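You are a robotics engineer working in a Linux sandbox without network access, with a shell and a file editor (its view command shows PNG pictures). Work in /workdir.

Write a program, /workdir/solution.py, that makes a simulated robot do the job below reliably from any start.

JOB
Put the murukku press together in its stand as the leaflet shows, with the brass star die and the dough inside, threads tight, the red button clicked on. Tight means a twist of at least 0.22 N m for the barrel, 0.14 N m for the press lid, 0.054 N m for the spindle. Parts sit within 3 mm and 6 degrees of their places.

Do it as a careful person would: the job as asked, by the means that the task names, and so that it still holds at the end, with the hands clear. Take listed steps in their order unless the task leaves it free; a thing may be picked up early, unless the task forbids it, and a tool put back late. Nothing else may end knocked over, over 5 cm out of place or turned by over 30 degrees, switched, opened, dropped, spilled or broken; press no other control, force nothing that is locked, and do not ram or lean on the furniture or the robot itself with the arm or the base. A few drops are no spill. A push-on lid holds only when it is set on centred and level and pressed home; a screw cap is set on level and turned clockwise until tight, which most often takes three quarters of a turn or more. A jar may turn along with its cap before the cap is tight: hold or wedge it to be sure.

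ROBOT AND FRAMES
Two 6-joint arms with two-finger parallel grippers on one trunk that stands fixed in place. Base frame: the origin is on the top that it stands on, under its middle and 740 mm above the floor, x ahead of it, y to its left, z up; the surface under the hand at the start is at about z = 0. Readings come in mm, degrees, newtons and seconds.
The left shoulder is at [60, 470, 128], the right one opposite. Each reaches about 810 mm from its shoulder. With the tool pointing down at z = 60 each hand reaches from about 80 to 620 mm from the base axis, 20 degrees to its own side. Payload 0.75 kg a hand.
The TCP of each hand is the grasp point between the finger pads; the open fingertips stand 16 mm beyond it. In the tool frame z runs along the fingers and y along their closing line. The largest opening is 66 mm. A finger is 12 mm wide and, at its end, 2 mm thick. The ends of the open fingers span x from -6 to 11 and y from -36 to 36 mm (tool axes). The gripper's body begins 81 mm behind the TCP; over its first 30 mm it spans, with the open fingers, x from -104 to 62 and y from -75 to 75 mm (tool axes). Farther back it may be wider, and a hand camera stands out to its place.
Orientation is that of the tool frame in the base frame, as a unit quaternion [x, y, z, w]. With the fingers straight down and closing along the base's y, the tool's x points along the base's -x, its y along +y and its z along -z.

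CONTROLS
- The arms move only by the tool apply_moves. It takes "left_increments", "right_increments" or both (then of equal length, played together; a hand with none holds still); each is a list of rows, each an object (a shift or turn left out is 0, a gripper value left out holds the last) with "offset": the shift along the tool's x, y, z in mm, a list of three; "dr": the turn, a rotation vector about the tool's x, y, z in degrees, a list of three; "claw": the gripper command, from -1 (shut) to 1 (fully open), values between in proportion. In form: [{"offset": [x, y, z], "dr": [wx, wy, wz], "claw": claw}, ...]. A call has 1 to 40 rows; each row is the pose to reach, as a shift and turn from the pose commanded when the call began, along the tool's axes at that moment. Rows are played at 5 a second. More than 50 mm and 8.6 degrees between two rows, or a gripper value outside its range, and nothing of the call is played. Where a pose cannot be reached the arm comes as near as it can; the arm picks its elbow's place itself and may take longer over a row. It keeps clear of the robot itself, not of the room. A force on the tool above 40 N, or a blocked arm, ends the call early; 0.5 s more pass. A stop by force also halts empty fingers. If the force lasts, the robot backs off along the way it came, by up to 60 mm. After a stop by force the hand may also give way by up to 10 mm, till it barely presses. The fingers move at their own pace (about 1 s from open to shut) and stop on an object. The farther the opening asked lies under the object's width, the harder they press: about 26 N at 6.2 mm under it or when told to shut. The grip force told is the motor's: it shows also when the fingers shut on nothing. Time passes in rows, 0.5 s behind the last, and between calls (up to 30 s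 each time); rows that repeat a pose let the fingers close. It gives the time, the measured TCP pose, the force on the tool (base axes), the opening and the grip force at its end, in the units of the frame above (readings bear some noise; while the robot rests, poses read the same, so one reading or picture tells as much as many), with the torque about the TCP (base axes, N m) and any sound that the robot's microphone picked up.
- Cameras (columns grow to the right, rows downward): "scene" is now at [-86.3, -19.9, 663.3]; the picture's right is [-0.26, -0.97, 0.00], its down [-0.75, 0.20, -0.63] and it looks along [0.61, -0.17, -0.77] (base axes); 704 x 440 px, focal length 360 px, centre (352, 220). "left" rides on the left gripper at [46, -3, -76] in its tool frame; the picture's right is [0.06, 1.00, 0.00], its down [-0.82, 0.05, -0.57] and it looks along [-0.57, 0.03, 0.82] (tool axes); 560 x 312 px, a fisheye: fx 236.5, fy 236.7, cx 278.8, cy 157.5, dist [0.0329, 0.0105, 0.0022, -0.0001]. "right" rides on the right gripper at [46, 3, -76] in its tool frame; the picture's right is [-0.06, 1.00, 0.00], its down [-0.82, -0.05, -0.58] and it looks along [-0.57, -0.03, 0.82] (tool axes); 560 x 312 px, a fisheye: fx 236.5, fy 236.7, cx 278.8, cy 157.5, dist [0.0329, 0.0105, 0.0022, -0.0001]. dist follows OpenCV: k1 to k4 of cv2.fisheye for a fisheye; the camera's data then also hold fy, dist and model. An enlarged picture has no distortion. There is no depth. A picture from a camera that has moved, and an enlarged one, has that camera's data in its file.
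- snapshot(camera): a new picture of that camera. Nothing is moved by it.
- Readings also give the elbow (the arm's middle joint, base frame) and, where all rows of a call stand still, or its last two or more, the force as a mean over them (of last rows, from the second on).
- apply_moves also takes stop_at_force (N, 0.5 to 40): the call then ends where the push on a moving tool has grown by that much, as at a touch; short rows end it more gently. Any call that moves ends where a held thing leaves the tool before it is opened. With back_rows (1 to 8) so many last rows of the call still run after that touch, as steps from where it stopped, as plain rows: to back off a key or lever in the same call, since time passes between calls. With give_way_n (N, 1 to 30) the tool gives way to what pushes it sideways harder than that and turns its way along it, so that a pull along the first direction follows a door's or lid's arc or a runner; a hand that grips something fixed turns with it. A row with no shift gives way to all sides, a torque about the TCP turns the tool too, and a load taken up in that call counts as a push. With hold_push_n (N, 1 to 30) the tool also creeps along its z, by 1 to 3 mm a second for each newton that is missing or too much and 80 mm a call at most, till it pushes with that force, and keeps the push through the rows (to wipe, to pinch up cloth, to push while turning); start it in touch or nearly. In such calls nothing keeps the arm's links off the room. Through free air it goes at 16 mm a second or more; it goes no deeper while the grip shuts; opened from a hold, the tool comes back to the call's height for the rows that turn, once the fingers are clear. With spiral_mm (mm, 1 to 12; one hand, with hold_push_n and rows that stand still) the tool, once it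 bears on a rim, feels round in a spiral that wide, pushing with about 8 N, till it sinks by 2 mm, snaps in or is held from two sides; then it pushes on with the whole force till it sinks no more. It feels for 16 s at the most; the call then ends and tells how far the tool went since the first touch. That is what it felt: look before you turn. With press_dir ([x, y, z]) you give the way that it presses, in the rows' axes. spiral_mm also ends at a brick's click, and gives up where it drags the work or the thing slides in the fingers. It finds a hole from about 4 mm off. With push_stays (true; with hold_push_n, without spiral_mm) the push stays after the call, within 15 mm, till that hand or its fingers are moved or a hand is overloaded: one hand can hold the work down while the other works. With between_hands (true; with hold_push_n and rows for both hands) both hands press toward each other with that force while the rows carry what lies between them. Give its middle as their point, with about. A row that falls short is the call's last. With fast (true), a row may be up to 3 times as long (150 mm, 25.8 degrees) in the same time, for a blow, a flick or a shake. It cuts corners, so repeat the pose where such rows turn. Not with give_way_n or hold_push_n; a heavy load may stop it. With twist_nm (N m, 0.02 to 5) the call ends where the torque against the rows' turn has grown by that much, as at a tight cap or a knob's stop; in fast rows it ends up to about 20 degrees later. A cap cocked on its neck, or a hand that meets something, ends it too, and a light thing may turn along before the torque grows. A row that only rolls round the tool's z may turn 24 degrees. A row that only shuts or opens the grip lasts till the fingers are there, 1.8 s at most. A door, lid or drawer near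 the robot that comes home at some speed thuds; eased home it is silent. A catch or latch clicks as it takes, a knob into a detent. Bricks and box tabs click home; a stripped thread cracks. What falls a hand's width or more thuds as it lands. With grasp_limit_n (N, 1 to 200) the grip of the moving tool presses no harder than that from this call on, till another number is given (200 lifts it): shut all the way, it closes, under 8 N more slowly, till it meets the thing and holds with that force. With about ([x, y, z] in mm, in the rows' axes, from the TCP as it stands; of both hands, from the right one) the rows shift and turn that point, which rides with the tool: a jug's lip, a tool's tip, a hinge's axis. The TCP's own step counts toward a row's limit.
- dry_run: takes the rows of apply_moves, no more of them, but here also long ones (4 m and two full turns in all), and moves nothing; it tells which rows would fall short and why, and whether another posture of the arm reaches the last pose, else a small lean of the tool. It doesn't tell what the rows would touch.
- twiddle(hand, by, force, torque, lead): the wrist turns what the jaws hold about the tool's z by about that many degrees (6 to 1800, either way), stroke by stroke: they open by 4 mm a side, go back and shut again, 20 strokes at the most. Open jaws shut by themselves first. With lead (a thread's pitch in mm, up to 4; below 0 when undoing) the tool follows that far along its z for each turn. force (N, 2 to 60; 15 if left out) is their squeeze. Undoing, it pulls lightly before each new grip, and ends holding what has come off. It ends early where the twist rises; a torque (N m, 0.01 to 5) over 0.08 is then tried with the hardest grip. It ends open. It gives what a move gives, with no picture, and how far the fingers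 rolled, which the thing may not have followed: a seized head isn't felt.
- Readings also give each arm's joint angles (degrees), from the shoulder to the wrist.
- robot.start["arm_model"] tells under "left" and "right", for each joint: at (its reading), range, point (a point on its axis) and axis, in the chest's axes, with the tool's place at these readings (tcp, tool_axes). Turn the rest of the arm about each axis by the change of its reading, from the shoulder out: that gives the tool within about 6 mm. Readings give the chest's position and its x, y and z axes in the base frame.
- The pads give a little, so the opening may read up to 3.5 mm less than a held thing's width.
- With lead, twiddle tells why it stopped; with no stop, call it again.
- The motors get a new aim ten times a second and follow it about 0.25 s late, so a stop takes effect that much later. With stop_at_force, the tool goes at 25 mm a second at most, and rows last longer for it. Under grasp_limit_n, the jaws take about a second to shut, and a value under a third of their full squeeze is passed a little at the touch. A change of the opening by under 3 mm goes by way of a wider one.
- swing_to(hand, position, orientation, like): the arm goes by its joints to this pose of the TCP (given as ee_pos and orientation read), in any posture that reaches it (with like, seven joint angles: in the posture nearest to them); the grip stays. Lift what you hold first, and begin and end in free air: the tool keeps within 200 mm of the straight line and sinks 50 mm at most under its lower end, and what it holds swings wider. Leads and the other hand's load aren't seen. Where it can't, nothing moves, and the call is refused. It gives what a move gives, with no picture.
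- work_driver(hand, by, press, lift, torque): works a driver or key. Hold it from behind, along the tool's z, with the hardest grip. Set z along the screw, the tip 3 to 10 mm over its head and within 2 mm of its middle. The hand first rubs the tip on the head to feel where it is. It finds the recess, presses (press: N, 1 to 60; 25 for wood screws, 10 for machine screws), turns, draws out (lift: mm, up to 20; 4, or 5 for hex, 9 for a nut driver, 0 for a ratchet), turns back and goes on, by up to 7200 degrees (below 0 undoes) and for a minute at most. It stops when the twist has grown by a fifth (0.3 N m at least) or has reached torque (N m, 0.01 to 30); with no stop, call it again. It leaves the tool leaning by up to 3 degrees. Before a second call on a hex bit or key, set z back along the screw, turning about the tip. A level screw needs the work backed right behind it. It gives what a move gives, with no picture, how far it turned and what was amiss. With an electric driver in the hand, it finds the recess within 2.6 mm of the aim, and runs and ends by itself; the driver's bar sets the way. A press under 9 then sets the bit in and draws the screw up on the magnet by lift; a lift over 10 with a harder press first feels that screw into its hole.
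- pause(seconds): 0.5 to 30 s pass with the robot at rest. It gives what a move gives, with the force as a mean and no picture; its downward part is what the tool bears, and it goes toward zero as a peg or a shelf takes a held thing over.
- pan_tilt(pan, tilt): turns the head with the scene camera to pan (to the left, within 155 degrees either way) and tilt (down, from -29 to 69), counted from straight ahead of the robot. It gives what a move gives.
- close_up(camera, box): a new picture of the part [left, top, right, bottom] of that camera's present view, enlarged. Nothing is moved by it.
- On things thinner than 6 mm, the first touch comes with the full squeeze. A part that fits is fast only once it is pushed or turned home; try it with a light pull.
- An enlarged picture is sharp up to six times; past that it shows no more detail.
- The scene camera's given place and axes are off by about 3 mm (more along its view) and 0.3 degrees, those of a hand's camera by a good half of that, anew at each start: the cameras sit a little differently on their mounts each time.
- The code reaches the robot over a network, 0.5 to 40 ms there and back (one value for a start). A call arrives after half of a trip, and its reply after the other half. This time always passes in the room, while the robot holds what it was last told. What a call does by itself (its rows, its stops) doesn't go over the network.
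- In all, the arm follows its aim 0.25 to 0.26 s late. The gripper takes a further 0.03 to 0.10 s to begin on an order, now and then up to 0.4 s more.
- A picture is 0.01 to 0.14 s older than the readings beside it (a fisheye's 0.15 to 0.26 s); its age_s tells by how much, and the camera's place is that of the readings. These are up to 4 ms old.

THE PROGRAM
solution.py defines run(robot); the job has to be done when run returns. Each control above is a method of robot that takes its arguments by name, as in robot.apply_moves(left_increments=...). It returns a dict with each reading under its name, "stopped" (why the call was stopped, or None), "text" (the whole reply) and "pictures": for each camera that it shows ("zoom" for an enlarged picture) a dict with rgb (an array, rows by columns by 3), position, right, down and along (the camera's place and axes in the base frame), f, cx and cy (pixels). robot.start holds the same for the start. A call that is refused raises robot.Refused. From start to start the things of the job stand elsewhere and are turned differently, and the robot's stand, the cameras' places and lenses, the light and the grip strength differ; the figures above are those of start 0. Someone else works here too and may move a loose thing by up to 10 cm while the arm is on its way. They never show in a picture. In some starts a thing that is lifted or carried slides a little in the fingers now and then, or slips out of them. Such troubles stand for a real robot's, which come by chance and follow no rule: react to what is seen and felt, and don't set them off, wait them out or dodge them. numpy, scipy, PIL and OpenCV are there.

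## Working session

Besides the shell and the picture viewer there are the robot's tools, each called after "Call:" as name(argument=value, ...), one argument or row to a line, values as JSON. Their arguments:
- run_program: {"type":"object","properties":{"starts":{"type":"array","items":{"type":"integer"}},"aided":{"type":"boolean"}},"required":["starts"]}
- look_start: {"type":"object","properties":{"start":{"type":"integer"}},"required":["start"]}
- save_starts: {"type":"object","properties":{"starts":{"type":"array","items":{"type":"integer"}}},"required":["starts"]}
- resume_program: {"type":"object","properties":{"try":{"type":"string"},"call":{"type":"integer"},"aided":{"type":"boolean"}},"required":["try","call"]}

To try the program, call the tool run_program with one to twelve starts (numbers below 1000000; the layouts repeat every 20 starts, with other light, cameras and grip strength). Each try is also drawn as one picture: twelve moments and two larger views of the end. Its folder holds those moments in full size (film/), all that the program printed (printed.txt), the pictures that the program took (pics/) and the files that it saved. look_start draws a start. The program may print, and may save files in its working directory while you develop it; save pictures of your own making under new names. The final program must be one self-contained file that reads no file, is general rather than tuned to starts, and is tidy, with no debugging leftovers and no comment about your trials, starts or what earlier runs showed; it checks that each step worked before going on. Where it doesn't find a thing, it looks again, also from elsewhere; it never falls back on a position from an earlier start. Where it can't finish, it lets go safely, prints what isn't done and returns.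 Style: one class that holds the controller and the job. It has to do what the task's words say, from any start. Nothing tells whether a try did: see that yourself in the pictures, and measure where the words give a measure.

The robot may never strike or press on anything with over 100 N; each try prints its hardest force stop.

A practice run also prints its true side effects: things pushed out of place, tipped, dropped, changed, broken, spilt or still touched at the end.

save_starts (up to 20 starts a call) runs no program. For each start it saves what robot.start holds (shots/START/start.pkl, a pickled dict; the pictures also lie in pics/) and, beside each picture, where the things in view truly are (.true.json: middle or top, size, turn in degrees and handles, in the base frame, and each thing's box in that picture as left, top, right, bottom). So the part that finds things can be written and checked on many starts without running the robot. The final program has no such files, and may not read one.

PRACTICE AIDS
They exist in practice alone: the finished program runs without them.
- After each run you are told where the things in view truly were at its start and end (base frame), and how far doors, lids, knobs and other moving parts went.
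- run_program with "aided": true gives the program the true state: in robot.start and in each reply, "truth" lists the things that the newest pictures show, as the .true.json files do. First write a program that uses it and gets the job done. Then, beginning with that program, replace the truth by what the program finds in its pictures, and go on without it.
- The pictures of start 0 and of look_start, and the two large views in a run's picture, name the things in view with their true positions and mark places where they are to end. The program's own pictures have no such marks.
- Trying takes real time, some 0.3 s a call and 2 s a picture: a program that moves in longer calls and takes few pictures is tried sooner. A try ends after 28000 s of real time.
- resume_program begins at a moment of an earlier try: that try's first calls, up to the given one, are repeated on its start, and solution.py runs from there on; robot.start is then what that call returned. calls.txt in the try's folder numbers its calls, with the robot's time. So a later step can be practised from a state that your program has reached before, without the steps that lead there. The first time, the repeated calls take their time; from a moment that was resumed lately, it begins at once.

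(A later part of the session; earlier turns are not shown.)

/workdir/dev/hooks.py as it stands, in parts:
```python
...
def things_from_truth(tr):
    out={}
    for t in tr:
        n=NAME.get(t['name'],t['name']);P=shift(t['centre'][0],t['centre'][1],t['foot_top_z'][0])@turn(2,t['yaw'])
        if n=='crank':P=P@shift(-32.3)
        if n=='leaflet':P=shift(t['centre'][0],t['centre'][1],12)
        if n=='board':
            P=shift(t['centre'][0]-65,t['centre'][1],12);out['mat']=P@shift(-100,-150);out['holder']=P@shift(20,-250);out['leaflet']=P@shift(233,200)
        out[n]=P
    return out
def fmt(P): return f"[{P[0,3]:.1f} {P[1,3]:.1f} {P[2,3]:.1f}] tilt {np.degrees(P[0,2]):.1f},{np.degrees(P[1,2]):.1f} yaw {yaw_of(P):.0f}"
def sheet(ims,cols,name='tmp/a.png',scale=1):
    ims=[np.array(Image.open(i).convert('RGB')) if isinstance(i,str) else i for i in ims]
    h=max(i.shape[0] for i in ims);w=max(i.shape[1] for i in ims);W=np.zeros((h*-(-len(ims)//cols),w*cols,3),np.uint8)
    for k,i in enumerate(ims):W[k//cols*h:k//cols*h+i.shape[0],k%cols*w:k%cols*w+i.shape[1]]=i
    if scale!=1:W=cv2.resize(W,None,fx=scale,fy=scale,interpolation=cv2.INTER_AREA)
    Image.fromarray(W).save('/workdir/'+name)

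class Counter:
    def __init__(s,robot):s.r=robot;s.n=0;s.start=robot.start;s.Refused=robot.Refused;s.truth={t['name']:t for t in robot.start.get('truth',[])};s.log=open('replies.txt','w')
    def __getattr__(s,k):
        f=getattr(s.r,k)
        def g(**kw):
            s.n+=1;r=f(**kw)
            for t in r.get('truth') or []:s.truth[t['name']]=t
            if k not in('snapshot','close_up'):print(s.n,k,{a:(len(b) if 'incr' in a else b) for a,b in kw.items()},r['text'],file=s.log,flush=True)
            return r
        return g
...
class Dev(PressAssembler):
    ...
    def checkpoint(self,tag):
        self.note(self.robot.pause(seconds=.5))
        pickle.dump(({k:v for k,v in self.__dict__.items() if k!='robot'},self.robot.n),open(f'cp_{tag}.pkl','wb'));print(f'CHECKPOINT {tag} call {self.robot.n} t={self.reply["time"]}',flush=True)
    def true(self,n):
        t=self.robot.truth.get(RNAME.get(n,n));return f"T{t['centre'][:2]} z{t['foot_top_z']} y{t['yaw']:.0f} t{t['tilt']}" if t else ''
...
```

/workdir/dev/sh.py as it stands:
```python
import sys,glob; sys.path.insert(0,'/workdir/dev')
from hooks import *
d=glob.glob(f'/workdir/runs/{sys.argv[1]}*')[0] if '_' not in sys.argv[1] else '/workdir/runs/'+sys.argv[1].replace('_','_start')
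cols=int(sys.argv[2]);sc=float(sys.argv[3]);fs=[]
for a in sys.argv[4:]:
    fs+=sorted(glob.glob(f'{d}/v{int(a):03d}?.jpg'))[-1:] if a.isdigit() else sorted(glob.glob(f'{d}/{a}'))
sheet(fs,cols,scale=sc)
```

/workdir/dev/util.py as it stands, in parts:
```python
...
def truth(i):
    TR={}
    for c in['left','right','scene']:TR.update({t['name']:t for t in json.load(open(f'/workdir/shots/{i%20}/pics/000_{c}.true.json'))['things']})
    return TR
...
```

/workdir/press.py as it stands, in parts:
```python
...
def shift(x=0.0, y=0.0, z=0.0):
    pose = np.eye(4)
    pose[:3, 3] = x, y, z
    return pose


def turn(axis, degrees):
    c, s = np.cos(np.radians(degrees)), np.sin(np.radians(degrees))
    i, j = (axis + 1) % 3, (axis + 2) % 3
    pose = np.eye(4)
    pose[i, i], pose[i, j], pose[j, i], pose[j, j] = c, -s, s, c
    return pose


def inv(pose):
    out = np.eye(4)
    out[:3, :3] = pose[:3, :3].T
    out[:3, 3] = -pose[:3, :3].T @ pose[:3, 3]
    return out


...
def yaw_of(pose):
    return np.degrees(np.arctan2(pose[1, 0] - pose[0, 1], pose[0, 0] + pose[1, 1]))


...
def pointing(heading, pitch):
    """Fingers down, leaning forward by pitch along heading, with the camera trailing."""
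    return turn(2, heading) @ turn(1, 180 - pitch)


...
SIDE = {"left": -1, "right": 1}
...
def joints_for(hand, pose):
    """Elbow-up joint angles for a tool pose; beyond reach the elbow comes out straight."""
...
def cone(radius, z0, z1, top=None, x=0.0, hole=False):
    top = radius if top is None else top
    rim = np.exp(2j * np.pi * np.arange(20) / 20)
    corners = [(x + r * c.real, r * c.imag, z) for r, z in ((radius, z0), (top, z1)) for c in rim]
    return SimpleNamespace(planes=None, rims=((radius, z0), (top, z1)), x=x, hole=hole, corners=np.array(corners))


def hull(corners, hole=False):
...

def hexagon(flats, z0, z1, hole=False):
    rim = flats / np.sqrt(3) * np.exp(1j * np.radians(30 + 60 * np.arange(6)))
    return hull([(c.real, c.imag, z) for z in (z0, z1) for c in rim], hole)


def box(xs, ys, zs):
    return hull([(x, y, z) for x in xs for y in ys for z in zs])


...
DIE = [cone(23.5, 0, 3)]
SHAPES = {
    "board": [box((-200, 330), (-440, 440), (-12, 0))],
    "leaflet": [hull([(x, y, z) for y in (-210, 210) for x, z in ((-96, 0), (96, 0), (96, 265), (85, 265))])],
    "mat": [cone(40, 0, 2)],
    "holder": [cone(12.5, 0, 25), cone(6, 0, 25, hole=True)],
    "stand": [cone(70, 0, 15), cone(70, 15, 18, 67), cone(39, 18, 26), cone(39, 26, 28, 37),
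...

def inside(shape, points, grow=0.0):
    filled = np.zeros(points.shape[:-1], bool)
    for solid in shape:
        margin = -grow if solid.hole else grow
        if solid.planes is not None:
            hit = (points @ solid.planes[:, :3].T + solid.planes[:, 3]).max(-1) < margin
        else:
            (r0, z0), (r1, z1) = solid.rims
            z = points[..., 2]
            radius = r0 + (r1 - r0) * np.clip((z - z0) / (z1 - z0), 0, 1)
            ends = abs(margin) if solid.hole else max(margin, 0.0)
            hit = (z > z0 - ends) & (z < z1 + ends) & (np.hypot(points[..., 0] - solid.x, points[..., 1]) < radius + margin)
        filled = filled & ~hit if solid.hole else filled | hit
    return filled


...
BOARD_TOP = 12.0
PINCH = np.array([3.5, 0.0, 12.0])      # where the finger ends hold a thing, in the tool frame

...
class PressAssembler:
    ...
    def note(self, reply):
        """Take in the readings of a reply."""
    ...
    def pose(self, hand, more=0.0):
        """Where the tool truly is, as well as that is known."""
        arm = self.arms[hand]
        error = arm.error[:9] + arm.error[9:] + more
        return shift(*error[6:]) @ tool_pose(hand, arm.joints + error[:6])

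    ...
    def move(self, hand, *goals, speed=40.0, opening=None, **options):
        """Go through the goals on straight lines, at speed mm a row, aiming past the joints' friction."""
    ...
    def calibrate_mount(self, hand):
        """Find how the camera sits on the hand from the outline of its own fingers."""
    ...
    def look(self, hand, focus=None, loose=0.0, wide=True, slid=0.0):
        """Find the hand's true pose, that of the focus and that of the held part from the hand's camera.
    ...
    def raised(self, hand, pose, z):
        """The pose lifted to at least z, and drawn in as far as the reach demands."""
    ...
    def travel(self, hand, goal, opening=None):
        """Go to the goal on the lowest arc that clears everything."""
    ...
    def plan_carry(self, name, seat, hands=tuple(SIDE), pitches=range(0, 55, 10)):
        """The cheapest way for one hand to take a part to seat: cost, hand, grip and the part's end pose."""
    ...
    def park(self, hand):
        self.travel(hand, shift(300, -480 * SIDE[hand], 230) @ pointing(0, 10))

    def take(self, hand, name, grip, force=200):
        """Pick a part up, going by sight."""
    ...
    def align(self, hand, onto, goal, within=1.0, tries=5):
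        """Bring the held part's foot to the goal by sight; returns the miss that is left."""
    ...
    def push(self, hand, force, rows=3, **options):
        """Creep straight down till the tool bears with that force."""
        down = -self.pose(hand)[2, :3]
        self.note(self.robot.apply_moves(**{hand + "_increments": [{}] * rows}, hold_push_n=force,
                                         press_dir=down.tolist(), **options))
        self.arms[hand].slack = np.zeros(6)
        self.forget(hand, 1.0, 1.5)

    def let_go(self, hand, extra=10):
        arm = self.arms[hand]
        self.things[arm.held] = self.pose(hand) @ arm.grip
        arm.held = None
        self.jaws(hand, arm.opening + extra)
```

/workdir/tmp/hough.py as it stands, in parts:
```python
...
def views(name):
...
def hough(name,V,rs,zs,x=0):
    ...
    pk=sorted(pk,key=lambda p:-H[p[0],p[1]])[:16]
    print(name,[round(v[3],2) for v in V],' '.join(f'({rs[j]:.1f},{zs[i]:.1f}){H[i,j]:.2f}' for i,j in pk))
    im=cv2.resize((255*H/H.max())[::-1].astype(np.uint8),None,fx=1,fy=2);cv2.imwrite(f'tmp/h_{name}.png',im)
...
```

View /workdir/tmp/a.png

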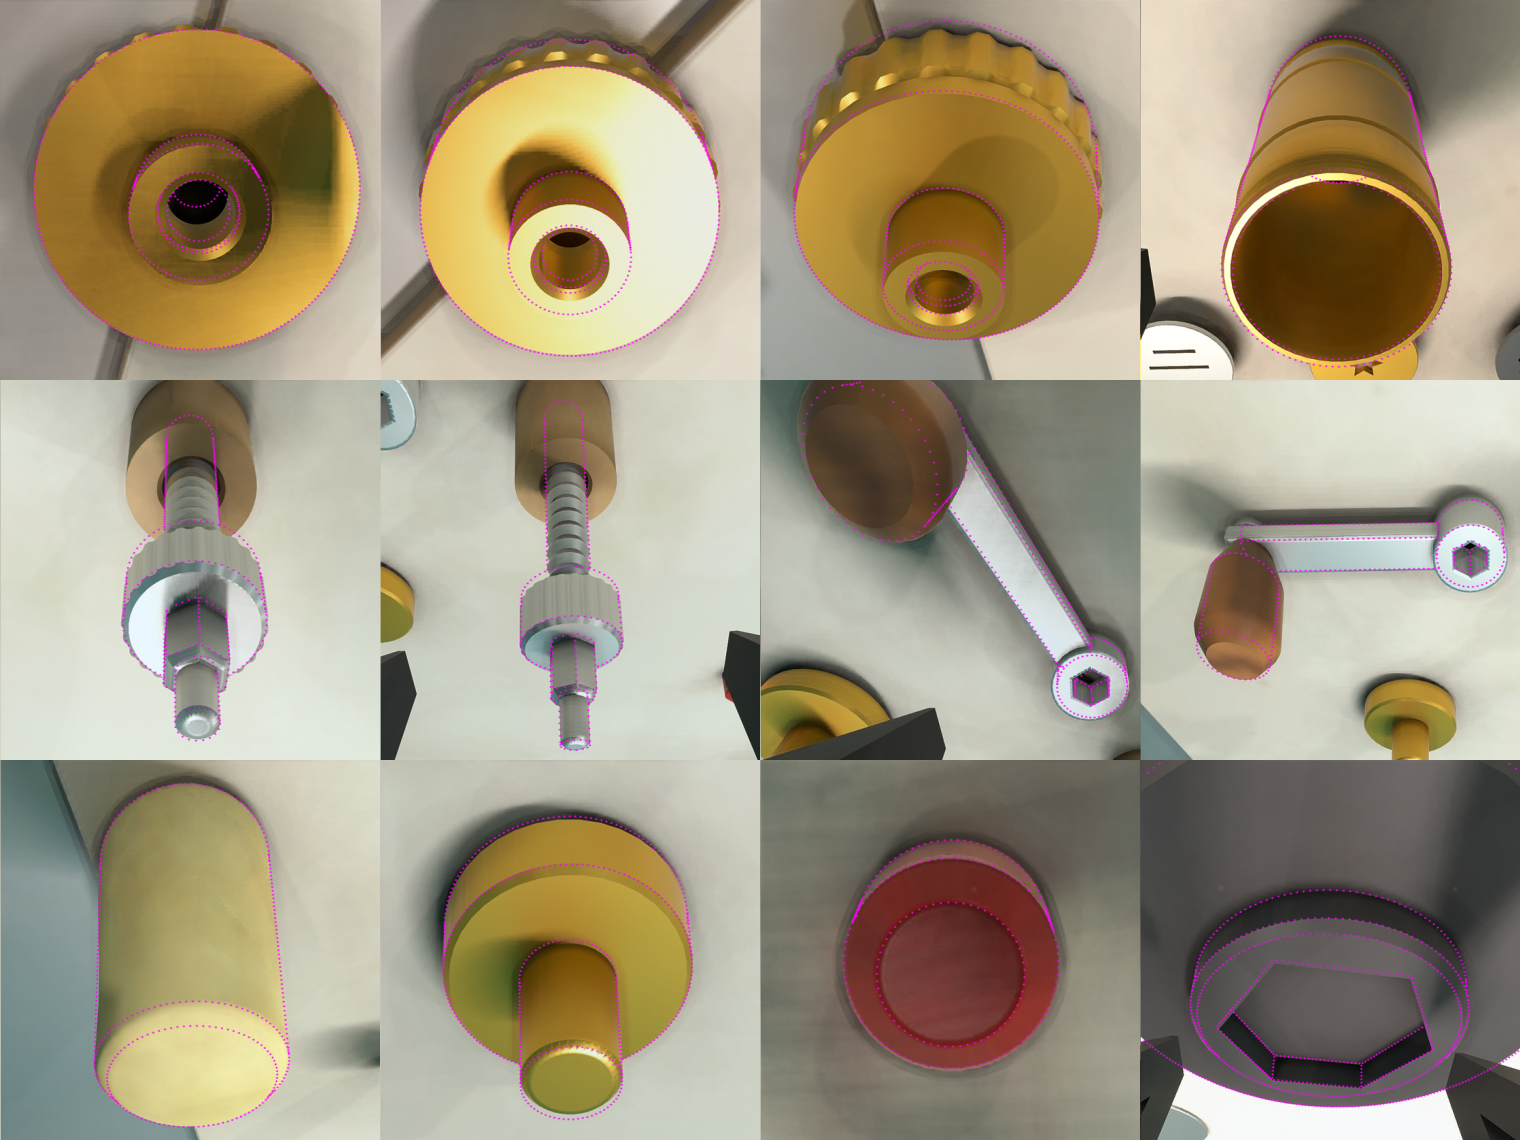

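```bash
cd /workdir && python - <<'EOF'
s=open('press.py').read()
a=s.index('    "holder": [');b=s.index('def inside(')
s=s[:a]+'''    "holder": [cone(12.5, 0, 25), cone(6.5, 0, 25, hole=True)],
    "stand": [cone(70, 0, 15), cone(70, 15, 18, 67), cone(39, 18, 26), cone(39, 26, 28, 37),
              hexagon(55, 18, 28, hole=True)],
    "sev die": DIE,
    "ribbon die": DIE,
    "cup": [hexagon(54, 0, 22.8), hexagon(54, 22.8, 24, 51.6), cone(24.4, 22.8, 24, 25.6, hole=True),
            cone(24.4, 13, 22.8, hole=True), cone(18.4, 0, 13, hole=True)],
    "star die": DIE,
    "barrel": [cone(24, 0.5, 94.3), cone(24, 94.3, 95, 23.3), cone(22, 0, 95, hole=True)],
    "dough": [cone(19, 2.5, 57.5)],
    "piston": [cone(20.5, 0.5, 10), cone(20.5, 10, 11, 19.5), cone(8, 11, 30.7), cone(8, 30.7, 32, 6.7)],
    "lid": [cone(28.4, 0.5, 14, 28), cone(11, 14, 28), cone(5.5, 26.3, 28, 7, hole=True), cone(5.5, 9, 26.3, hole=True)],
    "spindle": [cone(5, 0, 60), cone(11.1, 60, 70.8), cone(11.1, 70.8, 71.8, 10.1), hexagon(9, 71.8, 82.5),
                cone(3, 82.5, 93), cone(3, 93, 94, 2)],
    "crank": [cone(11, 0.3, 10), box((10, 66), (-5, 5), (2, 8)), cone(6, 12, 33, 11, x=63), cone(11, 33, 45, 9, x=63),
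              hexagon(9.6, 0, 10, hole=True)],
    "button": [cone(9, 0, 12.8), cone(9, 12.8, 16, 6)],
}


'''+s[b:]
s=s.replace('''def hexagon(flats, z0, z1, hole=False):
    rim = flats / np.sqrt(3) * np.exp(1j * np.radians(30 + 60 * np.arange(6)))
    return hull([(c.real, c.imag, z) for z in (z0, z1) for c in rim], hole)''','''def hexagon(flats, z0, z1, top=None, hole=False):
    rim = np.exp(1j * np.radians(30 + 60 * np.arange(6))) / np.sqrt(3)
    return hull([(c.real, c.imag, z) for width, z in ((flats, z0), (top or flats, z1)) for c in width * rim], hole)''')
open('press.py','w').write(s)
EOF
sed -i 's/round(v\[3\],2)/round(float(v[3]),2)/' tmp/hough.py
python tmp/hough.py stand cup barrel piston lid spindle crank
python - <<'EOF'
import sys;sys.path.insert(0,'tmp')
from hough import *
from scipy.ndimage import maximum_filter
def pk(H,rs,zs,k=8):
    p=np.argwhere((H==maximum_filter(H,(7,7))));p=sorted(p,key=lambda p:-H[p[0],p[1]])[:k];return ' '.join(f'({rs[j]:.1f},{zs[i]:.1f}){H[i,j]:.2f}' for i,j in p)
V=views('crank');rs=np.arange(3,14,.1);zs=np.arange(5,50,.25)
for x in(62,63,64,65,66):print(x,pk(hough('',V,rs,zs,x),rs,zs,5))
V=[(w,cam,things['stand'],0) for n,w,c,cam,things in D if n=='stand'];rs=np.arange(62,74,.1);zs=np.arange(-3,22,.25)
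print('base',pk(hough('',V,rs,zs),rs,zs))
V=[(w,cam,things['mat'],0) for n,w,c,cam,things in D if n in('stand','spindle','lid')];rs=np.arange(35,45,.1);zs=np.arange(-3,6,.25)
print('mat',pk(hough('',V,rs,zs),rs,zs))
V=[(c,cam,X,0) for c,cam,X,_ in views('star die')];rs=np.arange(5,20,.1);zs=np.arange(-15,0,.25)
print('ped',pk(hough('',V,rs,zs),rs,zs))
def pick(n,ks):
    a=np.array(Image.open(f'tmp/o_{n}.png'));w=a.shape[1]/4
    return [a[int(k//4*w):int(k//4*w)+380,int(k%4*w):int(k%4*w)+380] for k in ks]
sheet(pick('lid',[2])+pick('cup',[1])+pick('crank',[0,2,3,4])+pick('spindle',[2])+pick('barrel',[2]),4)
EOF
```

```text
stand [0.65, 0.72, 0.65, 0.64, 0.61, 0.72, 0.64, 0.68] (39.2,26.4)0.34 (37.3,28.6)0.31 (27.6,18.6)0.31 (27.5,28.8)0.31 (29.9,16.6)0.25 (25.0,21.0)0.25 (39.2,19.4)0.23 (37.9,13.2)0.23 (39.1,18.4)0.23 (38.8,17.2)0.22 (40.6,18.4)0.21 (36.2,13.4)0.21 (35.8,11.4)0.20 (35.3,11.0)0.20 (38.5,15.8)0.20 (41.4,21.4)0.19
cup [0.95, 0.92, 0.93, 0.95, 0.93, 0.9] (25.6,24.0)0.79 (18.4,13.2)0.75 (24.5,22.6)0.64 (18.4,0.4)0.47 (24.4,13.4)0.46 (17.7,15.8)0.36 (18.5,16.6)0.36 (27.1,23.2)0.35 (22.5,16.4)0.34 (19.4,15.6)0.31 (22.6,13.4)0.31 (22.4,14.4)0.31 (24.5,26.6)0.30 (25.5,7.8)0.30 (23.4,13.2)0.30 (23.3,11.6)0.30
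barrel [0.93, 0.93, 0.93, 0.96] (22.0,95.2)0.84 (23.4,95.2)0.72 (24.0,94.0)0.65 (24.2,92.4)0.42 (24.3,90.0)0.36 (23.2,93.2)0.36 (24.2,88.2)0.33 (25.2,91.2)0.32 (20.9,96.6)0.32 (24.5,68.8)0.30 (20.8,92.4)0.30 (24.1,70.2)0.28
piston [0.95, 0.97, 0.94, 0.94, 0.94, 0.96, 0.98] (8.1,30.4)0.63 (20.6,10.2)0.60 (6.9,31.8)0.59 (19.6,11.2)0.57 (20.5,0.8)0.32 (8.1,11.2)0.32 (20.4,12.0)0.30 (21.8,2.6)0.22 (21.9,4.2)0.22 (21.9,1.2)0.20 (8.2,27.0)0.19
lid [0.97, 0.88, 0.98] (5.5,26.6)0.77 (28.1,14.0)0.77 (7.0,28.0)0.76 (11.0,28.0)0.58 (11.0,14.0)0.34 (11.0,14.8)0.32 (28.1,10.2)0.28 (5.4,10.8)0.23 (29.1,9.4)0.23
spindle [0.96, 0.95, 0.95, 0.94, 0.94, 0.98, 0.95] (3.0,93.0)0.64 (10.1,71.8)0.63 (2.0,94.0)0.55 (1.5,94.0)0.46 (12.7,24.6)0.40 (6.6,24.4)0.38 (11.2,70.8)0.35 (2.9,83.8)0.35 (4.6,82.4)0.33 (5.1,25.8)0.30 (3.5,84.2)0.30 (5.0,29.6)0.29 (5.1,71.8)0.27 (11.2,60.8)0.26 (5.6,23.2)0.26 (4.8,72.6)0.25
crank [0.76, 0.73, 0.67, 0.75, 0.68] (10.9,10.4)0.72 (5.2,10.8)0.54 (11.1,1.0)0.34 (5.0,-0.4)0.29 (1.8,6.4)0.27 (12.5,-1.4)0.25 (12.8,8.2)0.25 (2.0,4.2)0.24 (8.6,6.8)0.22 (13.7,5.8)0.22 (13.7,7.0)0.22
62 (3.0,5.5)0.18 (4.4,6.8)0.17 (3.8,5.8)0.17 (6.2,8.5)0.16 (9.7,45.5)0.15
63 (6.9,47.8)0.23 (10.6,41.8)0.19 (4.5,7.2)0.17 (8.1,48.8)0.16 (10.7,44.2)0.15
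64 (10.6,40.5)0.30 (7.0,47.0)0.28 (6.9,49.2)0.19 (9.9,19.5)0.19 (5.6,8.0)0.19
65 (10.8,39.5)0.24 (6.9,46.8)0.24 (10.7,36.8)0.16 (4.3,6.2)0.16 (3.1,5.0)0.14
66 (6.3,45.8)0.19 (7.8,46.0)0.19 (7.2,46.0)0.17 (10.1,39.0)0.16 (11.7,40.2)0.15
base (69.5,15.8)0.58 (67.0,18.8)0.50 (72.5,5.2)0.18 (62.1,-2.8)0.08 (69.9,-3.0)0.08 (70.2,21.5)0.07 (70.8,-0.8)0.07 (64.0,9.5)0.07
mat (41.1,0.5)0.27 (39.3,2.5)0.24 (37.2,-3.0)0.11
ped (5.0,-1.5)0.10 (5.1,-4.5)0.10 (5.0,-3.0)0.09 (13.6,-11.8)0.09 (18.3,-7.8)0.08 (19.8,-8.8)0.08 (5.5,-13.2)0.08 (5.0,-7.8)0.07
```

View /workdir/tmp/a.png

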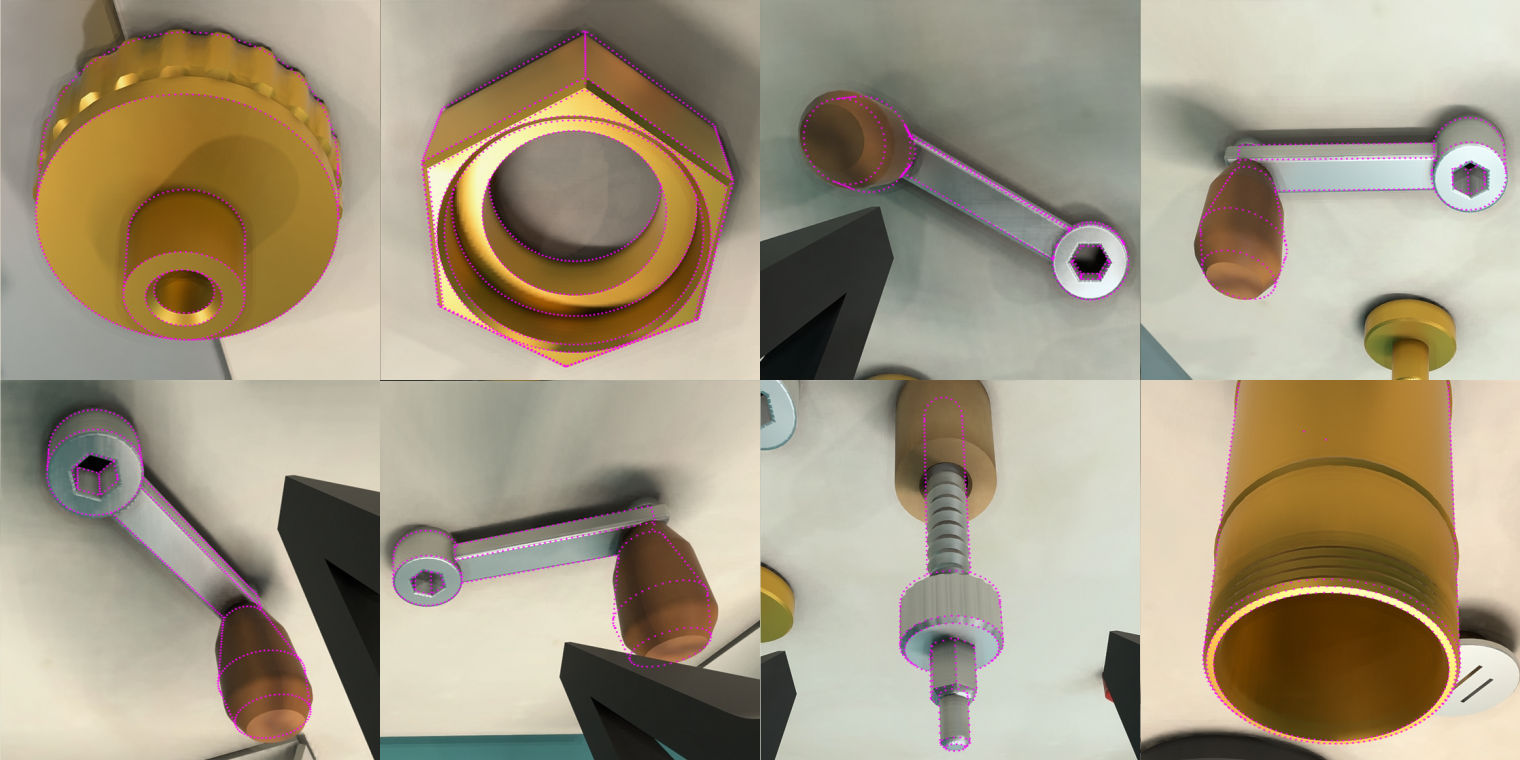

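```bash
cd /workdir && python - <<'EOF'
s=open('press.py').read()
a=s.index('    "crank": [cone(11');b=s.index('    "button": [cone(9, 0')
s=s[:a]+'''    "crank": [cone(11, 0.3, 10.2), box((10, 70), (-6, 6), (3, 7)), cone(5, 9, 19.5, 9.9, x=64), cone(9.9, 19.5, 32, 11.5, x=64),
              cone(11.5, 32, 40.5, 10.6, x=64), cone(10.6, 40.5, 47, 7, x=64), hexagon(9.6, 0, 10.2, hole=True)],
'''+s[b:]
s=s.replace('cone(28.4, 0.5, 14, 28)','cone(28.4, 0.5, 14, 28.1)')
s=s.replace('''        self.things[arm.held] = self.pose(hand) @ arm.grip
        arm.held = None
''','''        self.things[arm.held] = self.pose(hand) @ arm.grip
        arm.held = None
''')
open('press.py','w').write(s)
s=open('dev/hooks.py').read()
s=s.replace("shift(-32.3)","shift(-31.8)")
s+='''
def show(s,h):
    r=s.reply;t=r['text'].split('\\n');k=[i for i,l in enumerate(t) if l.startswith('head pan')][0]
    print('   >',r['time'],'F',r[h+'_wrist_force'],'M',r[h+'_torque'],'w',r[h+'_gripper_width'],fmt(s.pose(h)@shift(*PINCH)@turn(1,180)),[l for l in t[:k] if not l.startswith(('left_','right_','chest','time'))][1:],t[k+1:],flush=True)
def begin(robot):
    s=Dev(robot);s.things=things_from_truth(robot.start['truth'])
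    for h in SIDE:s.park(h);s.calibrate_mount(h)
    retruth(s)
    for h in SIDE:s.look(h)
    return s
def retruth(s):
    s.robot.snapshot(camera='scene');s.things.update({k:v for k,v in things_from_truth(list(s.robot.truth.values())).items() if k not in s.built})
def bring(s,name,onto,seat,gap,within=1.2,force=200,**kw):
    cost,h,grip,end=s.plan_carry(name,shift(0,0,gap)@seat,**kw);arm=s.arms[h]
    print('PLAN',name,round(cost,2),h,joints_for(h,end@inv(grip)).round(),flush=True)
    o='left' if h=='right' else 'right'
    if abs(s.pose(o)[1,3])<400:s.park(o)
    s.take(h,name,grip,force)
    s.travel(h,s.raised(h,end@inv(arm.grip),(end@inv(arm.grip))[2,3]+28))
    s.look(h,onto,slid=2)
    s.move(h,shift(0,0,6)@end@inv(arm.grip),speed=10)
    print('aligned',s.align(h,onto,end,within))
    return h
def finish(s,h,name,seat,extra=10):
    s.let_go(h,extra);show(s,h);s.things[name]=seat@turn(2,yaw_of(inv(seat)@s.things[name]));s.built.append(name)
    s.move(h,s.raised(h,s.pose(h),s.pose(h)[2,3]+40),speed=15);s.look(h,name);s.checkpoint(name.replace(' ',''))
'''
open('dev/hooks.py','w').write(s)
EOF
cat > solution.py <<'EOF'
import sys; sys.path.insert(0,'/workdir/dev')
from hooks import *
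def run(robot):
    s=begin(robot);S=s.things['stand'];Z=lambda z:S@shift(0,0,z)
    h=bring(s,'cup','stand',Z(18),14);s.push(h,12,spiral_mm=5);show(s,h);finish(s,h,'cup',Z(18))
    h=bring(s,'star die','cup',Z(31),15,.8);s.checkpoint('die_over');finish(s,h,'star die',Z(31),6)
    h=bring(s,'barrel','cup',Z(34),13,pitches=[0]);s.checkpoint('barrel_over')
    s.push(h,10,spiral_mm=5);show(s,h);s.look(h,'cup',wide=False,slid=1);s.checkpoint('barrel_on')
    s.note(s.robot.twiddle(hand=h,by=720,force=25,torque=.35,lead=2));show(s,h)
    s.arms[h].slack*=0;s.things['barrel']=Z(34);s.built.append('barrel');s.arms[h].held=None
    s.look(h,'barrel');s.checkpoint('barrel')
EOF
```

```text
(no output)
```

Call:
run_program(
  starts=[16,15],
  aided=true,
)

```text
start 16: the program ran to its end; ended at 192 s after 102 calls; force stops 0; side effects: none; picture: runs/013_start16/film.png
truly, at the start (base frame, mm): die cup middle [212.0, 379.0, 24.0], turned -91.0 degrees; star die middle [375.0, 280.0, 26.0], turned -90.0 degrees; dough roll middle [274.0, -389.0, 42.0], turned 28.0 degrees; piston middle [441.0, -292.0, 28.0], turned 86.0 degrees; press crank middle [360.0, -300.0, 36.0], turned -89.0 degrees; barrel middle [169.0, 159.0, 60.0], turned 30.0 degrees; press lid middle [149.0, 60.0, 26.0], turned -27.0 degrees; spindle middle [365.0, -220.0, 59.0], turned -90.0 degrees; end button middle [495.0, -110.0, 20.0], turned 27.0 degrees; iron stand middle [345.0, 30.0, 26.0], turned -90.0 degrees; press board middle [410.0, 30.0, 19.0], turned -90.0 degrees; ribbon die middle [375.0, 200.0, 26.0], turned -90.0 degrees; leaflet middle [578.0, 230.0, 145.0], turned -90.0 degrees; sev die middle [375.0, 360.0, 26.0], turned -90.0 degrees
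truly, at the end (base frame, mm): die cup middle [345.0, 29.0, 42.0], turned -150.0 degrees; star die middle [345.0, 28.0, 45.0], turned -113.0 degrees; dough roll middle [274.0, -389.0, 42.0], turned 28.0 degrees; piston middle [441.0, -292.0, 28.0], turned 86.0 degrees; press crank middle [360.0, -300.0, 36.0], turned -89.0 degrees; barrel middle [345.0, 29.0, 99.0], turned -100.0 degrees; press lid middle [149.0, 60.0, 26.0], turned -27.0 degrees; spindle middle [365.0, -220.0, 59.0], turned -90.0 degrees; end button middle [495.0, -110.0, 20.0], turned 27.0 degrees; iron stand middle [345.0, 30.0, 26.0], turned -90.0 degrees; press board middle [410.0, 30.0, 19.0], turned -90.0 degrees; ribbon die middle [375.0, 200.0, 26.0], turned -90.0 degrees; leaflet middle [578.0, 230.0, 145.0], turned -90.0 degrees; sev die middle [375.0, 360.0, 26.0], turned -90.0 degrees
 die_over call 69 t=107.1
   > 108.9 F [-1.9, 1.3, -0.7] M [-0.08, -0.02, 0.02] w 51.0 [342.3 27.3 58.8] tilt -6.7,9.0 yaw -49 [] []
  look#26 l star die dH [-0.3  0.   0.3] 0.5d star die:0.93/236 rest 0.89 [345.0 30.0 43.0] tilt 0.0,0.0 yaw -110 T[344.0, 29.0] z[43.0, 46.0] y-112 t0
CHECKPOINT stardie call 74 t=112.8
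PLAN barrel 0.16 left [57. 37. 49. -0. 94.  7.]
  look#27 l barrel dH [-0.7  0.1  2. ] 0.5d barrel:0.82/1116 rest 0.87 [168.6 160.1 12.0] tilt 0.0,-0.0 yaw 29 T[169.0, 159.0] z[12.0, 107.0] y30 t0
  look#28 l barrel dH [-0.3  1.1 -1.8] 0.3d barrel:0.96/915 rest 0.97 [168.6 160.1 12.0] tilt 0.0,-0.0 yaw 29 T[169.0, 159.0] z[12.0, 107.0] y30 t0
  look#29 l barrel dH [-0.6 -0.2  0.5] 0.2d barrel:0.98/822 rest 0.99 [168.6 160.1 12.0] tilt 0.0,-0.0 yaw 29 T[169.0, 159.0] z[12.0, 107.0] y30 t0
  look#30 l barrel dH [ 0.5 -0.3 -0.8] 0.2d barrel:0.98/823 rest 0.98 [168.6 160.1 12.0] tilt 0.0,-0.0 yaw 29 T[169.0, 159.0] z[12.0, 107.0] y30 t0
  look#31 l barrel dH [-0.9 -0.1 -1.4] 0.2d barrel:0.98/837 rest 0.99 [168.6 160.1 12.0] tilt 0.0,-0.0 yaw 29 T[169.0, 159.0] z[12.0, 107.0] y30 t0
took barrel width 46.6 miss [-1.4  1.2 -0.7]
  look#32 l cup dH [-0.2 -0.7  0. ] 0.1d cup:0.90/814 barrel:0.93/903 rest 0.72 held [346.3 30.0 86.4] tilt 0.8,-0.4 yaw 51 T[347.0, 29.0] z[85.0, 181.0] y51 t1
  look#33 l cup dH [0.8 0.3 1. ] 0.5d cup:0.96/567 barrel:0.98/672 rest 0.70 held [347.3 29.2 57.9] tilt 1.2,-0.4 yaw 51 T[348.0, 28.0] z[56.0, 151.0] y50 t1
  look#34 l cup dH [1.5 0.6 0.1] 0.3d cup:0.96/485 barrel:0.98/687 rest 0.73 held [344.7 30.0 58.8] tilt -0.2,0.2 yaw 50 T[343.0, 29.0] z[57.0, 153.0] y49 t1
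aligned [-0.3 -0.  -0.2]
CHECKPOINT barrel_over call 95 t=140.1
   > 158.0 F [4.7, -3.5, 15.3] M [0.23, 0.19, -0.11] w 46.6 [345.2 29.2 133.9] tilt -2.7,2.1 yaw -51 ['the left tool went since the first touch: [0.8, -2.0, -1.1]'] []
  look#35 l cup dH [-1.4  1.8 -1.1] 0.8d cup:0.96/372 barrel:0.98/633 rest 0.66 held [344.5 30.5 52.9] tilt 0.4,-0.8 yaw 50 T[345.0, 27.0] z[52.0, 149.0] y50 t2
CHECKPOINT barrel_on call 98 t=160.2
   > 189.9 F [-4.2, 6.0, -5.4] M [-0.09, -0.01, 0.06] w 65.9 [343.8 27.9 167.2] tilt -1.1,0.5 yaw 131 [] ['stopped: the force on the tool changed by as much as was asked; the commanded pose is now the measured one', 'fingers rolled: 150.0', 'strokes: 2']
  look#36 l barrel dH [ 0.8 -0.6 -2.1] 0.4d barrel:0.82/1123 rest 0.84 [345.0 30.0 46.0] tilt 0.0,0.0 yaw -90 T[345.0, 29.0] z[51.0, 146.0] y-100 t0
CHECKPOINT barrel call 102 t=192.4

start 15: the program ran to its end; ended at 195 s after 110 calls; force stops 0; side effects: none; picture: runs/013_start15/film.png
truly, at the start (base frame, mm): die cup middle [212.0, 224.0, 24.0], turned 82.0 degrees; star die middle [425.0, 330.0, 26.0], turned -90.0 degrees; dough roll middle [233.0, 23.0, 42.0], turned 81.0 degrees; piston middle [428.0, -327.0, 28.0], turned 1.0 degrees; press crank middle [286.0, -286.0, 36.0], turned -41.0 degrees; barrel middle [218.0, 373.0, 60.0], turned 37.0 degrees; press lid middle [517.0, -70.0, 26.0], turned 81.0 degrees; spindle middle [415.0, -170.0, 59.0], turned -90.0 degrees; end button middle [493.0, -180.0, 20.0], turned -130.0 degrees; iron stand middle [395.0, 80.0, 26.0], turned -90.0 degrees; ribbon die middle [425.0, 250.0, 26.0], turned -90.0 degrees; press board middle [460.0, 80.0, 19.0], turned -90.0 degrees; leaflet middle [628.0, 280.0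, 145.0], turned -90.0 degrees; sev die middle [425.0, 410.0, 26.0], turned -90.0 degrees
truly, at the end (base frame, mm): die cup middle [396.0, 78.0, 49.0], turned 88.0 degrees; star die middle [397.0, 79.0, 51.0], turned -116.0 degrees; dough roll middle [233.0, 23.0, 42.0], turned 81.0 degrees; piston middle [428.0, -327.0, 28.0], turned 1.0 degrees; press crank middle [286.0, -286.0, 36.0], turned -41.0 degrees; barrel middle [390.0, 89.0, 104.0], turned -143.0 degrees; press lid middle [517.0, -70.0, 26.0], turned 81.0 degrees; spindle middle [415.0, -170.0, 59.0], turned -90.0 degrees; end button middle [493.0, -180.0, 20.0], turned -130.0 degrees; iron stand middle [395.0, 80.0, 26.0], turned -90.0 degrees; press board middle [460.0, 80.0, 19.0], turned -90.0 degrees; ribbon die middle [425.0, 250.0, 26.0], turned -90.0 degrees; leaflet middle [628.0, 280.0, 145.0], turned -90.0 degrees; sev die middle [425.0, 410.0, 26.0], turned -90.0 degrees
3.0] z[12.0, 107.0] y37 t0
  look#30 l barrel dH [-0.   0.3 -0.5] 0.2d barrel:0.98/836 rest 0.75 [216.7 373.1 11.9] tilt 0.0,-0.0 yaw 36 T[218.0, 373.0] z[12.0, 107.0] y37 t0
  look#31 l barrel dH [-0.6  0.3 -2.3] 0.4d barrel:0.98/852 rest 0.97 [216.7 373.1 11.9] tilt 0.0,-0.0 yaw 36 T[218.0, 373.0] z[12.0, 107.0] y37 t0
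  look#32 l barrel dH [ 0.8 -0.5  1. ] 0.4d barrel:0.98/823 rest 0.78 [216.7 373.1 11.9] tilt 0.0,-0.0 yaw 36 T[218.0, 373.0] z[12.0, 107.0] y37 t0
  look#33 l barrel dH [-0.4  0.2 -0.1] 0.1d barrel:0.99/836 rest 0.97 [216.7 373.1 11.9] tilt 0.0,-0.0 yaw 36 T[218.0, 373.0] z[12.0, 107.0] y37 t0
took barrel width 47.3 miss [-1.7  0.3 -1.5]
  look#34 l cup dH [ 0.4 -0.2  0.7] 0.3d cup:0.85/740 barrel:0.91/913 rest 0.73 held [398.2 82.6 86.1] tilt 1.0,-1.4 yaw 21 T[399.0, 81.0] z[85.0, 181.0] y22 t1
  look#35 l cup dH [ 0.4 -0.2 -3.2] 0.1d cup:0.92/460 barrel:0.99/696 rest 0.81 held [395.7 80.3 50.0] tilt 1.1,-1.0 yaw 20 T[396.0, 79.0] z[52.0, 148.0] y21 t1
  look#36 l cup dH [-1.   0.3 -0.2] 0.5d cup:0.99/407 barrel:0.99/694 rest 0.60 held [394.5 80.6 55.7] tilt 0.2,0.1 yaw 20 T[395.0, 80.0] z[58.0, 153.0] y21 t0
  look#37 l cup dH [ 0.   0.2 -0.5] 0.3d cup:0.93/431 barrel:0.98/700 rest 0.62 held [393.9 80.7 57.1] tilt -0.2,0.2 yaw 20 T[394.0, 80.0] z[60.0, 156.0] y21 t1
  look#38 l cup dH [-1.3  0.7  0.5] 0.2d cup:0.78/480 barrel:0.98/680 rest 0.58 held [394.7 80.5 62.9] tilt -0.5,0.2 yaw 20 T[396.0, 79.0] z[64.0, 161.0] y21 t1
  look#39 l cup dH [ 0.2 -0.4  1. ] 0.3d cup:0.79/526 barrel:0.99/698 rest 0.70 held [395.0 80.1 61.1] tilt -0.5,0.1 yaw 20 T[396.0, 79.0] z[62.0, 158.0] y21 t1
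aligned [-0.   0.1  2.1]
CHECKPOINT barrel_over call 103 t=144.6
   > 161.9 F [2.8, -0.1, 5.4] M [-0.34, -0.08, 0.0] w 47.1 [392.0 81.6 140.1] tilt -2.3,2.3 yaw -38 ['the left tool went since the first touch: [-5.2, 3.7, -2.9]'] []
  look#40 l cup dH [-3.   3.5 -0.2] 1.0d cup:0.75/317 barrel:0.99/703 rest 0.36 held [391.4 81.3 60.2] tilt -2.1,3.1 yaw 20 T[395.0, 79.0] z[58.0, 159.0] y18 t5
CHECKPOINT barrel_on call 106 t=163.9
   > 192.3 F [2.0, -2.5, -1.6] M [-0.02, -0.1, 0.02] w 65.8 [392.2 81.6 161.2] tilt -0.8,-0.1 yaw 153 [] ['stopped: the force on the tool changed by as much as was asked; the commanded pose is now the measured one', 'fingers rolled: 160.0', 'strokes: 2']
  look#41 l barrel dH [ 0.  -1.7  1.3] 0.6d barrel:0.39/1091 rest 0.71 [395.0 80.0 46.0] tilt 0.0,0.0 yaw -90 T[390.0, 89.0] z[51.0, 156.0] y-143 t13
CHECKPOINT barrel call 110 t=194.8
```

```bash
cd /workdir && grep -A24 "^99 twiddle" runs/013_start16/replies.txt | grep -v "^right\|chest"; grep -B1 -A12 "PLAN star" runs/013_start16/printed.txt | cut -c1-220; grep -A9 "PLAN cup" runs/013_start15/printed.txt | tail -3| cut -c1-220;grep "   > " runs/013_start15/printed.txt; python dev/sh.py 013_16 4 0.68 21 25 26 32 34 35 36; cp tmp/a.png tmp/b.png
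```

```text
99 twiddle {'hand': 'left', 'by': 720, 'force': 25, 'torque': 0.35, 'lead': 2} time: 189.9
left_ee_pos: [343.1, 37.1, 177.9]
left_orientation: [0.9, -0.435, -0.012, -0.006]
left_wrist_force: [-4.2, 6.0, -5.4]
left_torque: [-0.09, -0.01, 0.06]
left_gripper_width: 65.9
left_grip_force: 0.0
left_joint angles: [56.8, 36.3, 0.0, 45.5, 0.0, 99.7, -174.8]
left_elbow: [180.7, 282.1, 332.6]
head pan, tilt: [2.2, 65.8]
stopped: the force on the tool changed by as much as was asked; the commanded pose is now the measured one
fingers rolled: 150.0
strokes: 2
102 pause {'seconds': 0.5} time: 192.4
left_ee_pos: [343.3, 36.9, 178.4]
CHECKPOINT cup call 37 t=72.3
PLAN star die 0.0 left [58. 31. 76. -1. 63.  8.]
  look#13 l star die dH [-1.   0.3  1.5] 0.3d star die:0.95/447 rest 0.84 [376.2 280.9 24.0] tilt 0.0,0.0 yaw -91 T[375.0, 280.0] z[24.0, 27.0] y-90 t0
  look#14 l star die dH [-1.6 -0.1  2.8] 0.3d star die:1.00/355 rest 0.00 [376.2 280.9 24.0] tilt 0.0,0.0 yaw -91 T[375.0, 280.0] z[24.0, 27.0] y-90 t0
  look#15 l star die dH [ 0.7  0.3 -1.5] 0.4d star die:1.00/355 rest 0.00 [376.2 280.9 24.0] tilt 0.0,0.0 yaw -91 T[375.0, 280.0] z[24.0, 27.0] y-90 t0
  look#16 l star die dH [ 0.9  0.3 -2.1] 0.3d star die:1.00/356 rest 0.00 [376.2 280.9 24.0] tilt 0.0,0.0 yaw -91 T[375.0, 280.0] z[24.0, 27.0] y-90 t0
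  look#17 l star die dH [-0.7 -0.2  1.3] 0.1d star die:1.00/356 rest 0.00 [376.2 280.9 24.0] tilt 0.0,0.0 yaw -91 T[375.0, 280.0] z[24.0, 27.0] y-90 t0
  look#18 l star die dH [-0.5  0.2  0.8] 0.1d star die:1.00/355 rest 0.00 [376.2 280.9 24.0] tilt 0.0,0.0 yaw -91 T[375.0, 280.0] z[24.0, 27.0] y-90 t0
took star die width 45.4 miss [-1.5 -0.1  0.2]
  look#19 l cup dH [-0.3 -1.3 -2.2] 0.4d cup:0.93/1091 star die:0.99/414 rest 0.78 held [350.5 28.5 80.8] tilt 0.2,-1.1 yaw -110 T[349.0, 29.0] z[82.0, 86.0] y-109 t1
  look#20 l cup dH [ 1.  -0.4  3.2] 0.5d cup:1.00/842 star die:1.00/303 rest 0.87 held [348.8 27.0 66.8] tilt -0.6,0.2 yaw -109 T[347.0, 28.0] z[64.0, 68.0] y-109 t1
  look#21 l cup dH [-1.1  0.3 -3.2] 0.3d cup:0.99/785 star die:1.00/303 rest 0.92 held [345.2 27.8 58.8] tilt 0.0,0.2 yaw -110 T[344.0, 28.0] z[59.0, 64.0] y-109 t1
  look#22 l cup dH [ 0.2  0.1 -0.5] 0.1d cup:0.99/804 star die:1.00/303 rest 0.89 held [344.8 28.3 58.7] tilt -0.2,0.3 yaw -109 T[344.0, 29.0] z[59.0, 64.0] y-109 t1
  look#23 l cup dH [ 0.1 -0.6  0.2] 0.2d cup:0.99/780 star die:1.00/303 rest 0.89 held [344.4 29.4 58.7] tilt -0.1,0.2 yaw -110 T[343.0, 30.0] z[59.0, 64.0] y-110 t1
  look#8 l stand dH [-0.1 -1.8 -2.9] 0.4d stand:0.80/929 cup:0.97/2197 rest 0.91 held [395.6 79.0 63.3] tilt 0.4,-0.4 yaw 90 T[395.0, 79.0] z[64.0, 90.0] y90 t1
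  look#9 l stand dH [ 0.2 -0.5  1.2] 0.2d stand:0.85/538 cup:0.98/1625 rest 0.00 held [396.5 78.3 46.6] tilt 0.2,-0.3 yaw 90 T[396.0, 79.0] z[46.0, 71.0] y90 t1
  look#10 l stand dH [ 0.1 -0.2 -1. ] 0.2d stand:0.94/605 cup:0.98/1681 rest 0.00 held [394.9 79.8 39.0] tilt 0.3,-0.3 yaw 90 T[394.0, 81.0] z[39.0, 65.0] y90 t1
   > 68.4 F [-12.4, 11.2, 11.3] M [-0.14, 0.35, -0.12] w 53.5 [398.4 77.4 56.4] tilt -5.8,10.6 yaw -61 ['the left tool went since the first touch: [-2.1, 2.9, -0.7]'] []
   > 69.3 F [-7.4, 5.2, 1.8] M [0.07, 0.1, -0.05] w 63.8 [401.9 79.3 48.0] tilt -5.9,9.9 yaw -61 [] []
   > 103.5 F [7.1, -7.4, 0.1] M [0.11, 0.08, -0.12] w 50.9 [395.3 78.7 62.2] tilt -7.7,9.0 yaw -46 [] []
   > 161.9 F [2.8, -0.1, 5.4] M [-0.34, -0.08, 0.0] w 47.1 [392.0 81.6 140.1] tilt -2.3,2.3 yaw -38 ['the left tool went since the first touch: [-5.2, 3.7, -2.9]'] []
   > 192.3 F [2.0, -2.5, -1.6] M [-0.02, -0.1, 0.02] w 65.8 [392.2 81.6 161.2] tilt -0.8,-0.1 yaw 153 [] ['stopped: the force on the tool changed by as much as was asked; the commanded pose is now the measured one', 'fingers rolled: 160.0', 'strokes: 2']
```

View /workdir/tmp/a.png

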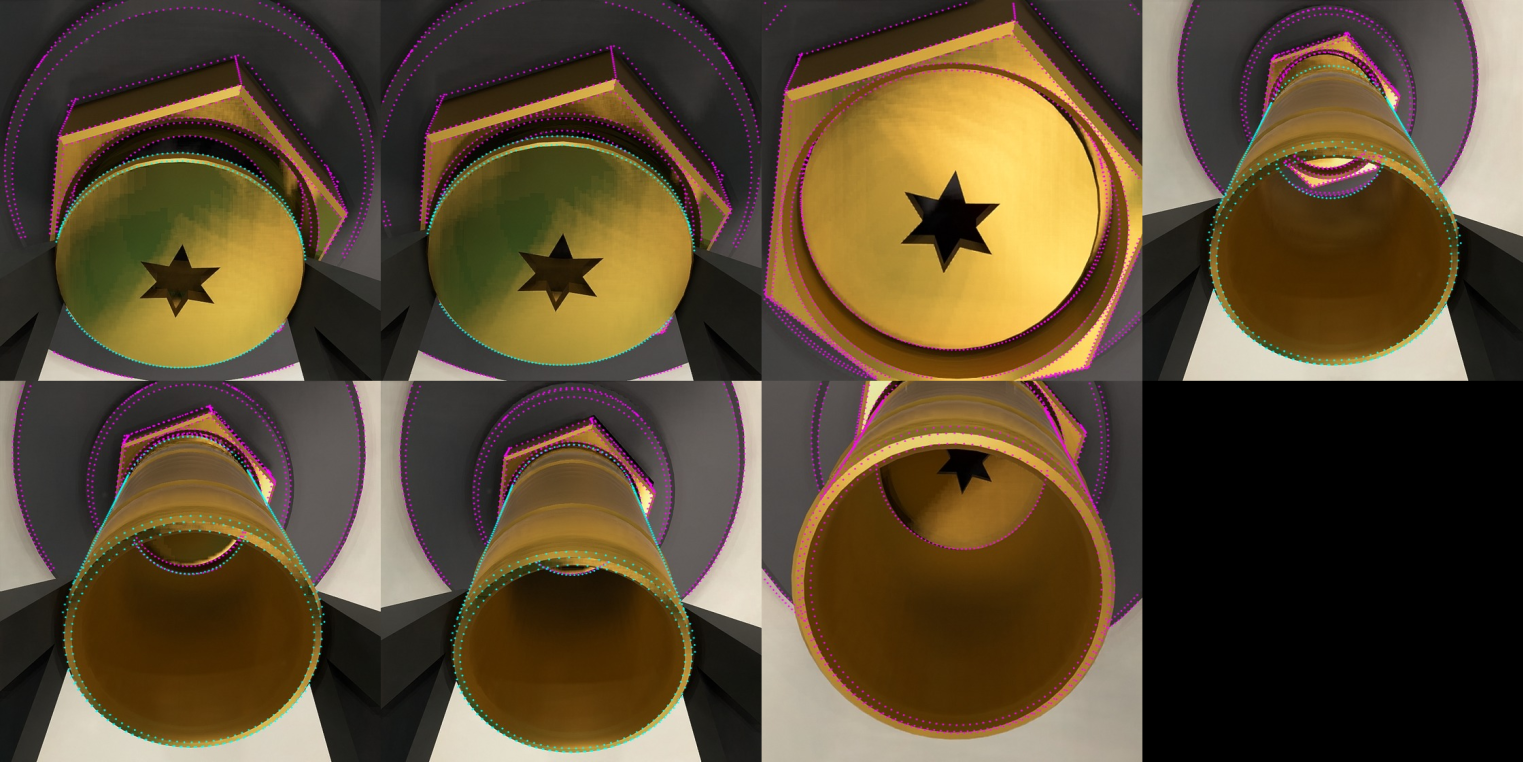

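```bash
cd /workdir
python - <<'EOF'
s=open('/workdir/dev/hooks.py').read()
s=s.replace("class Counter:","import os\nif '/workdir'!=os.getcwd():sys.stdout=open('log.txt','w',buffering=1)\nclass Counter:")
s+='''
def peek(s,h,*names):
    s.robot.snapshot(camera='scene');s.robot.snapshot(camera=h);print('   TRUE',[(n,s.true(n)) for n in names],flush=True)
'''
open('/workdir/dev/hooks.py','w').write(s)
s=open('/workdir/press.py').read()
s=s.replace("PINCH = np.array([3.5, 0.0, 12.0])","PINCH = np.array([0.0, 0.0, 12.0])")
open('/workdir/press.py','w').write(s)
EOF
cat > solution.py <<'EOF'
import sys; sys.path.insert(0,'/workdir/dev')
from hooks import *
def run(robot):
    s=Dev(robot,'/workdir/runs/013_start16/cp_barrel.pkl');h='left';arm=s.arms[h];S=s.things['stand'];Z=lambda z:S@shift(0,0,z)
    s.things['barrel']=Z(39)
    for k in range(4):
        G=s.things['barrel']@shift(0,0,78)@pointing(90-57-40,0)@shift(*-PINCH)
        s.travel(h,shift(0,0,30)@G,opening=62);s.look(h,'barrel');s.move(h,G,speed=8)
        for _ in range(4):
            s.look(h,'barrel',wide=False);m=s.pose(h)[:3,3]-G[:3,3]
            if np.hypot(*m[:2])<.9:break
            s.move(h,G,speed=8)
        print(m,arm.joints)
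        s.note(s.robot.twiddle(hand=h,by=720,force=25,torque=.35,lead=2));show(s,h);arm.slack*=0;peek(s,h,'barrel','cup')
        s.checkpoint(f'b{k}')
EOF
```

```text
(no output)
```

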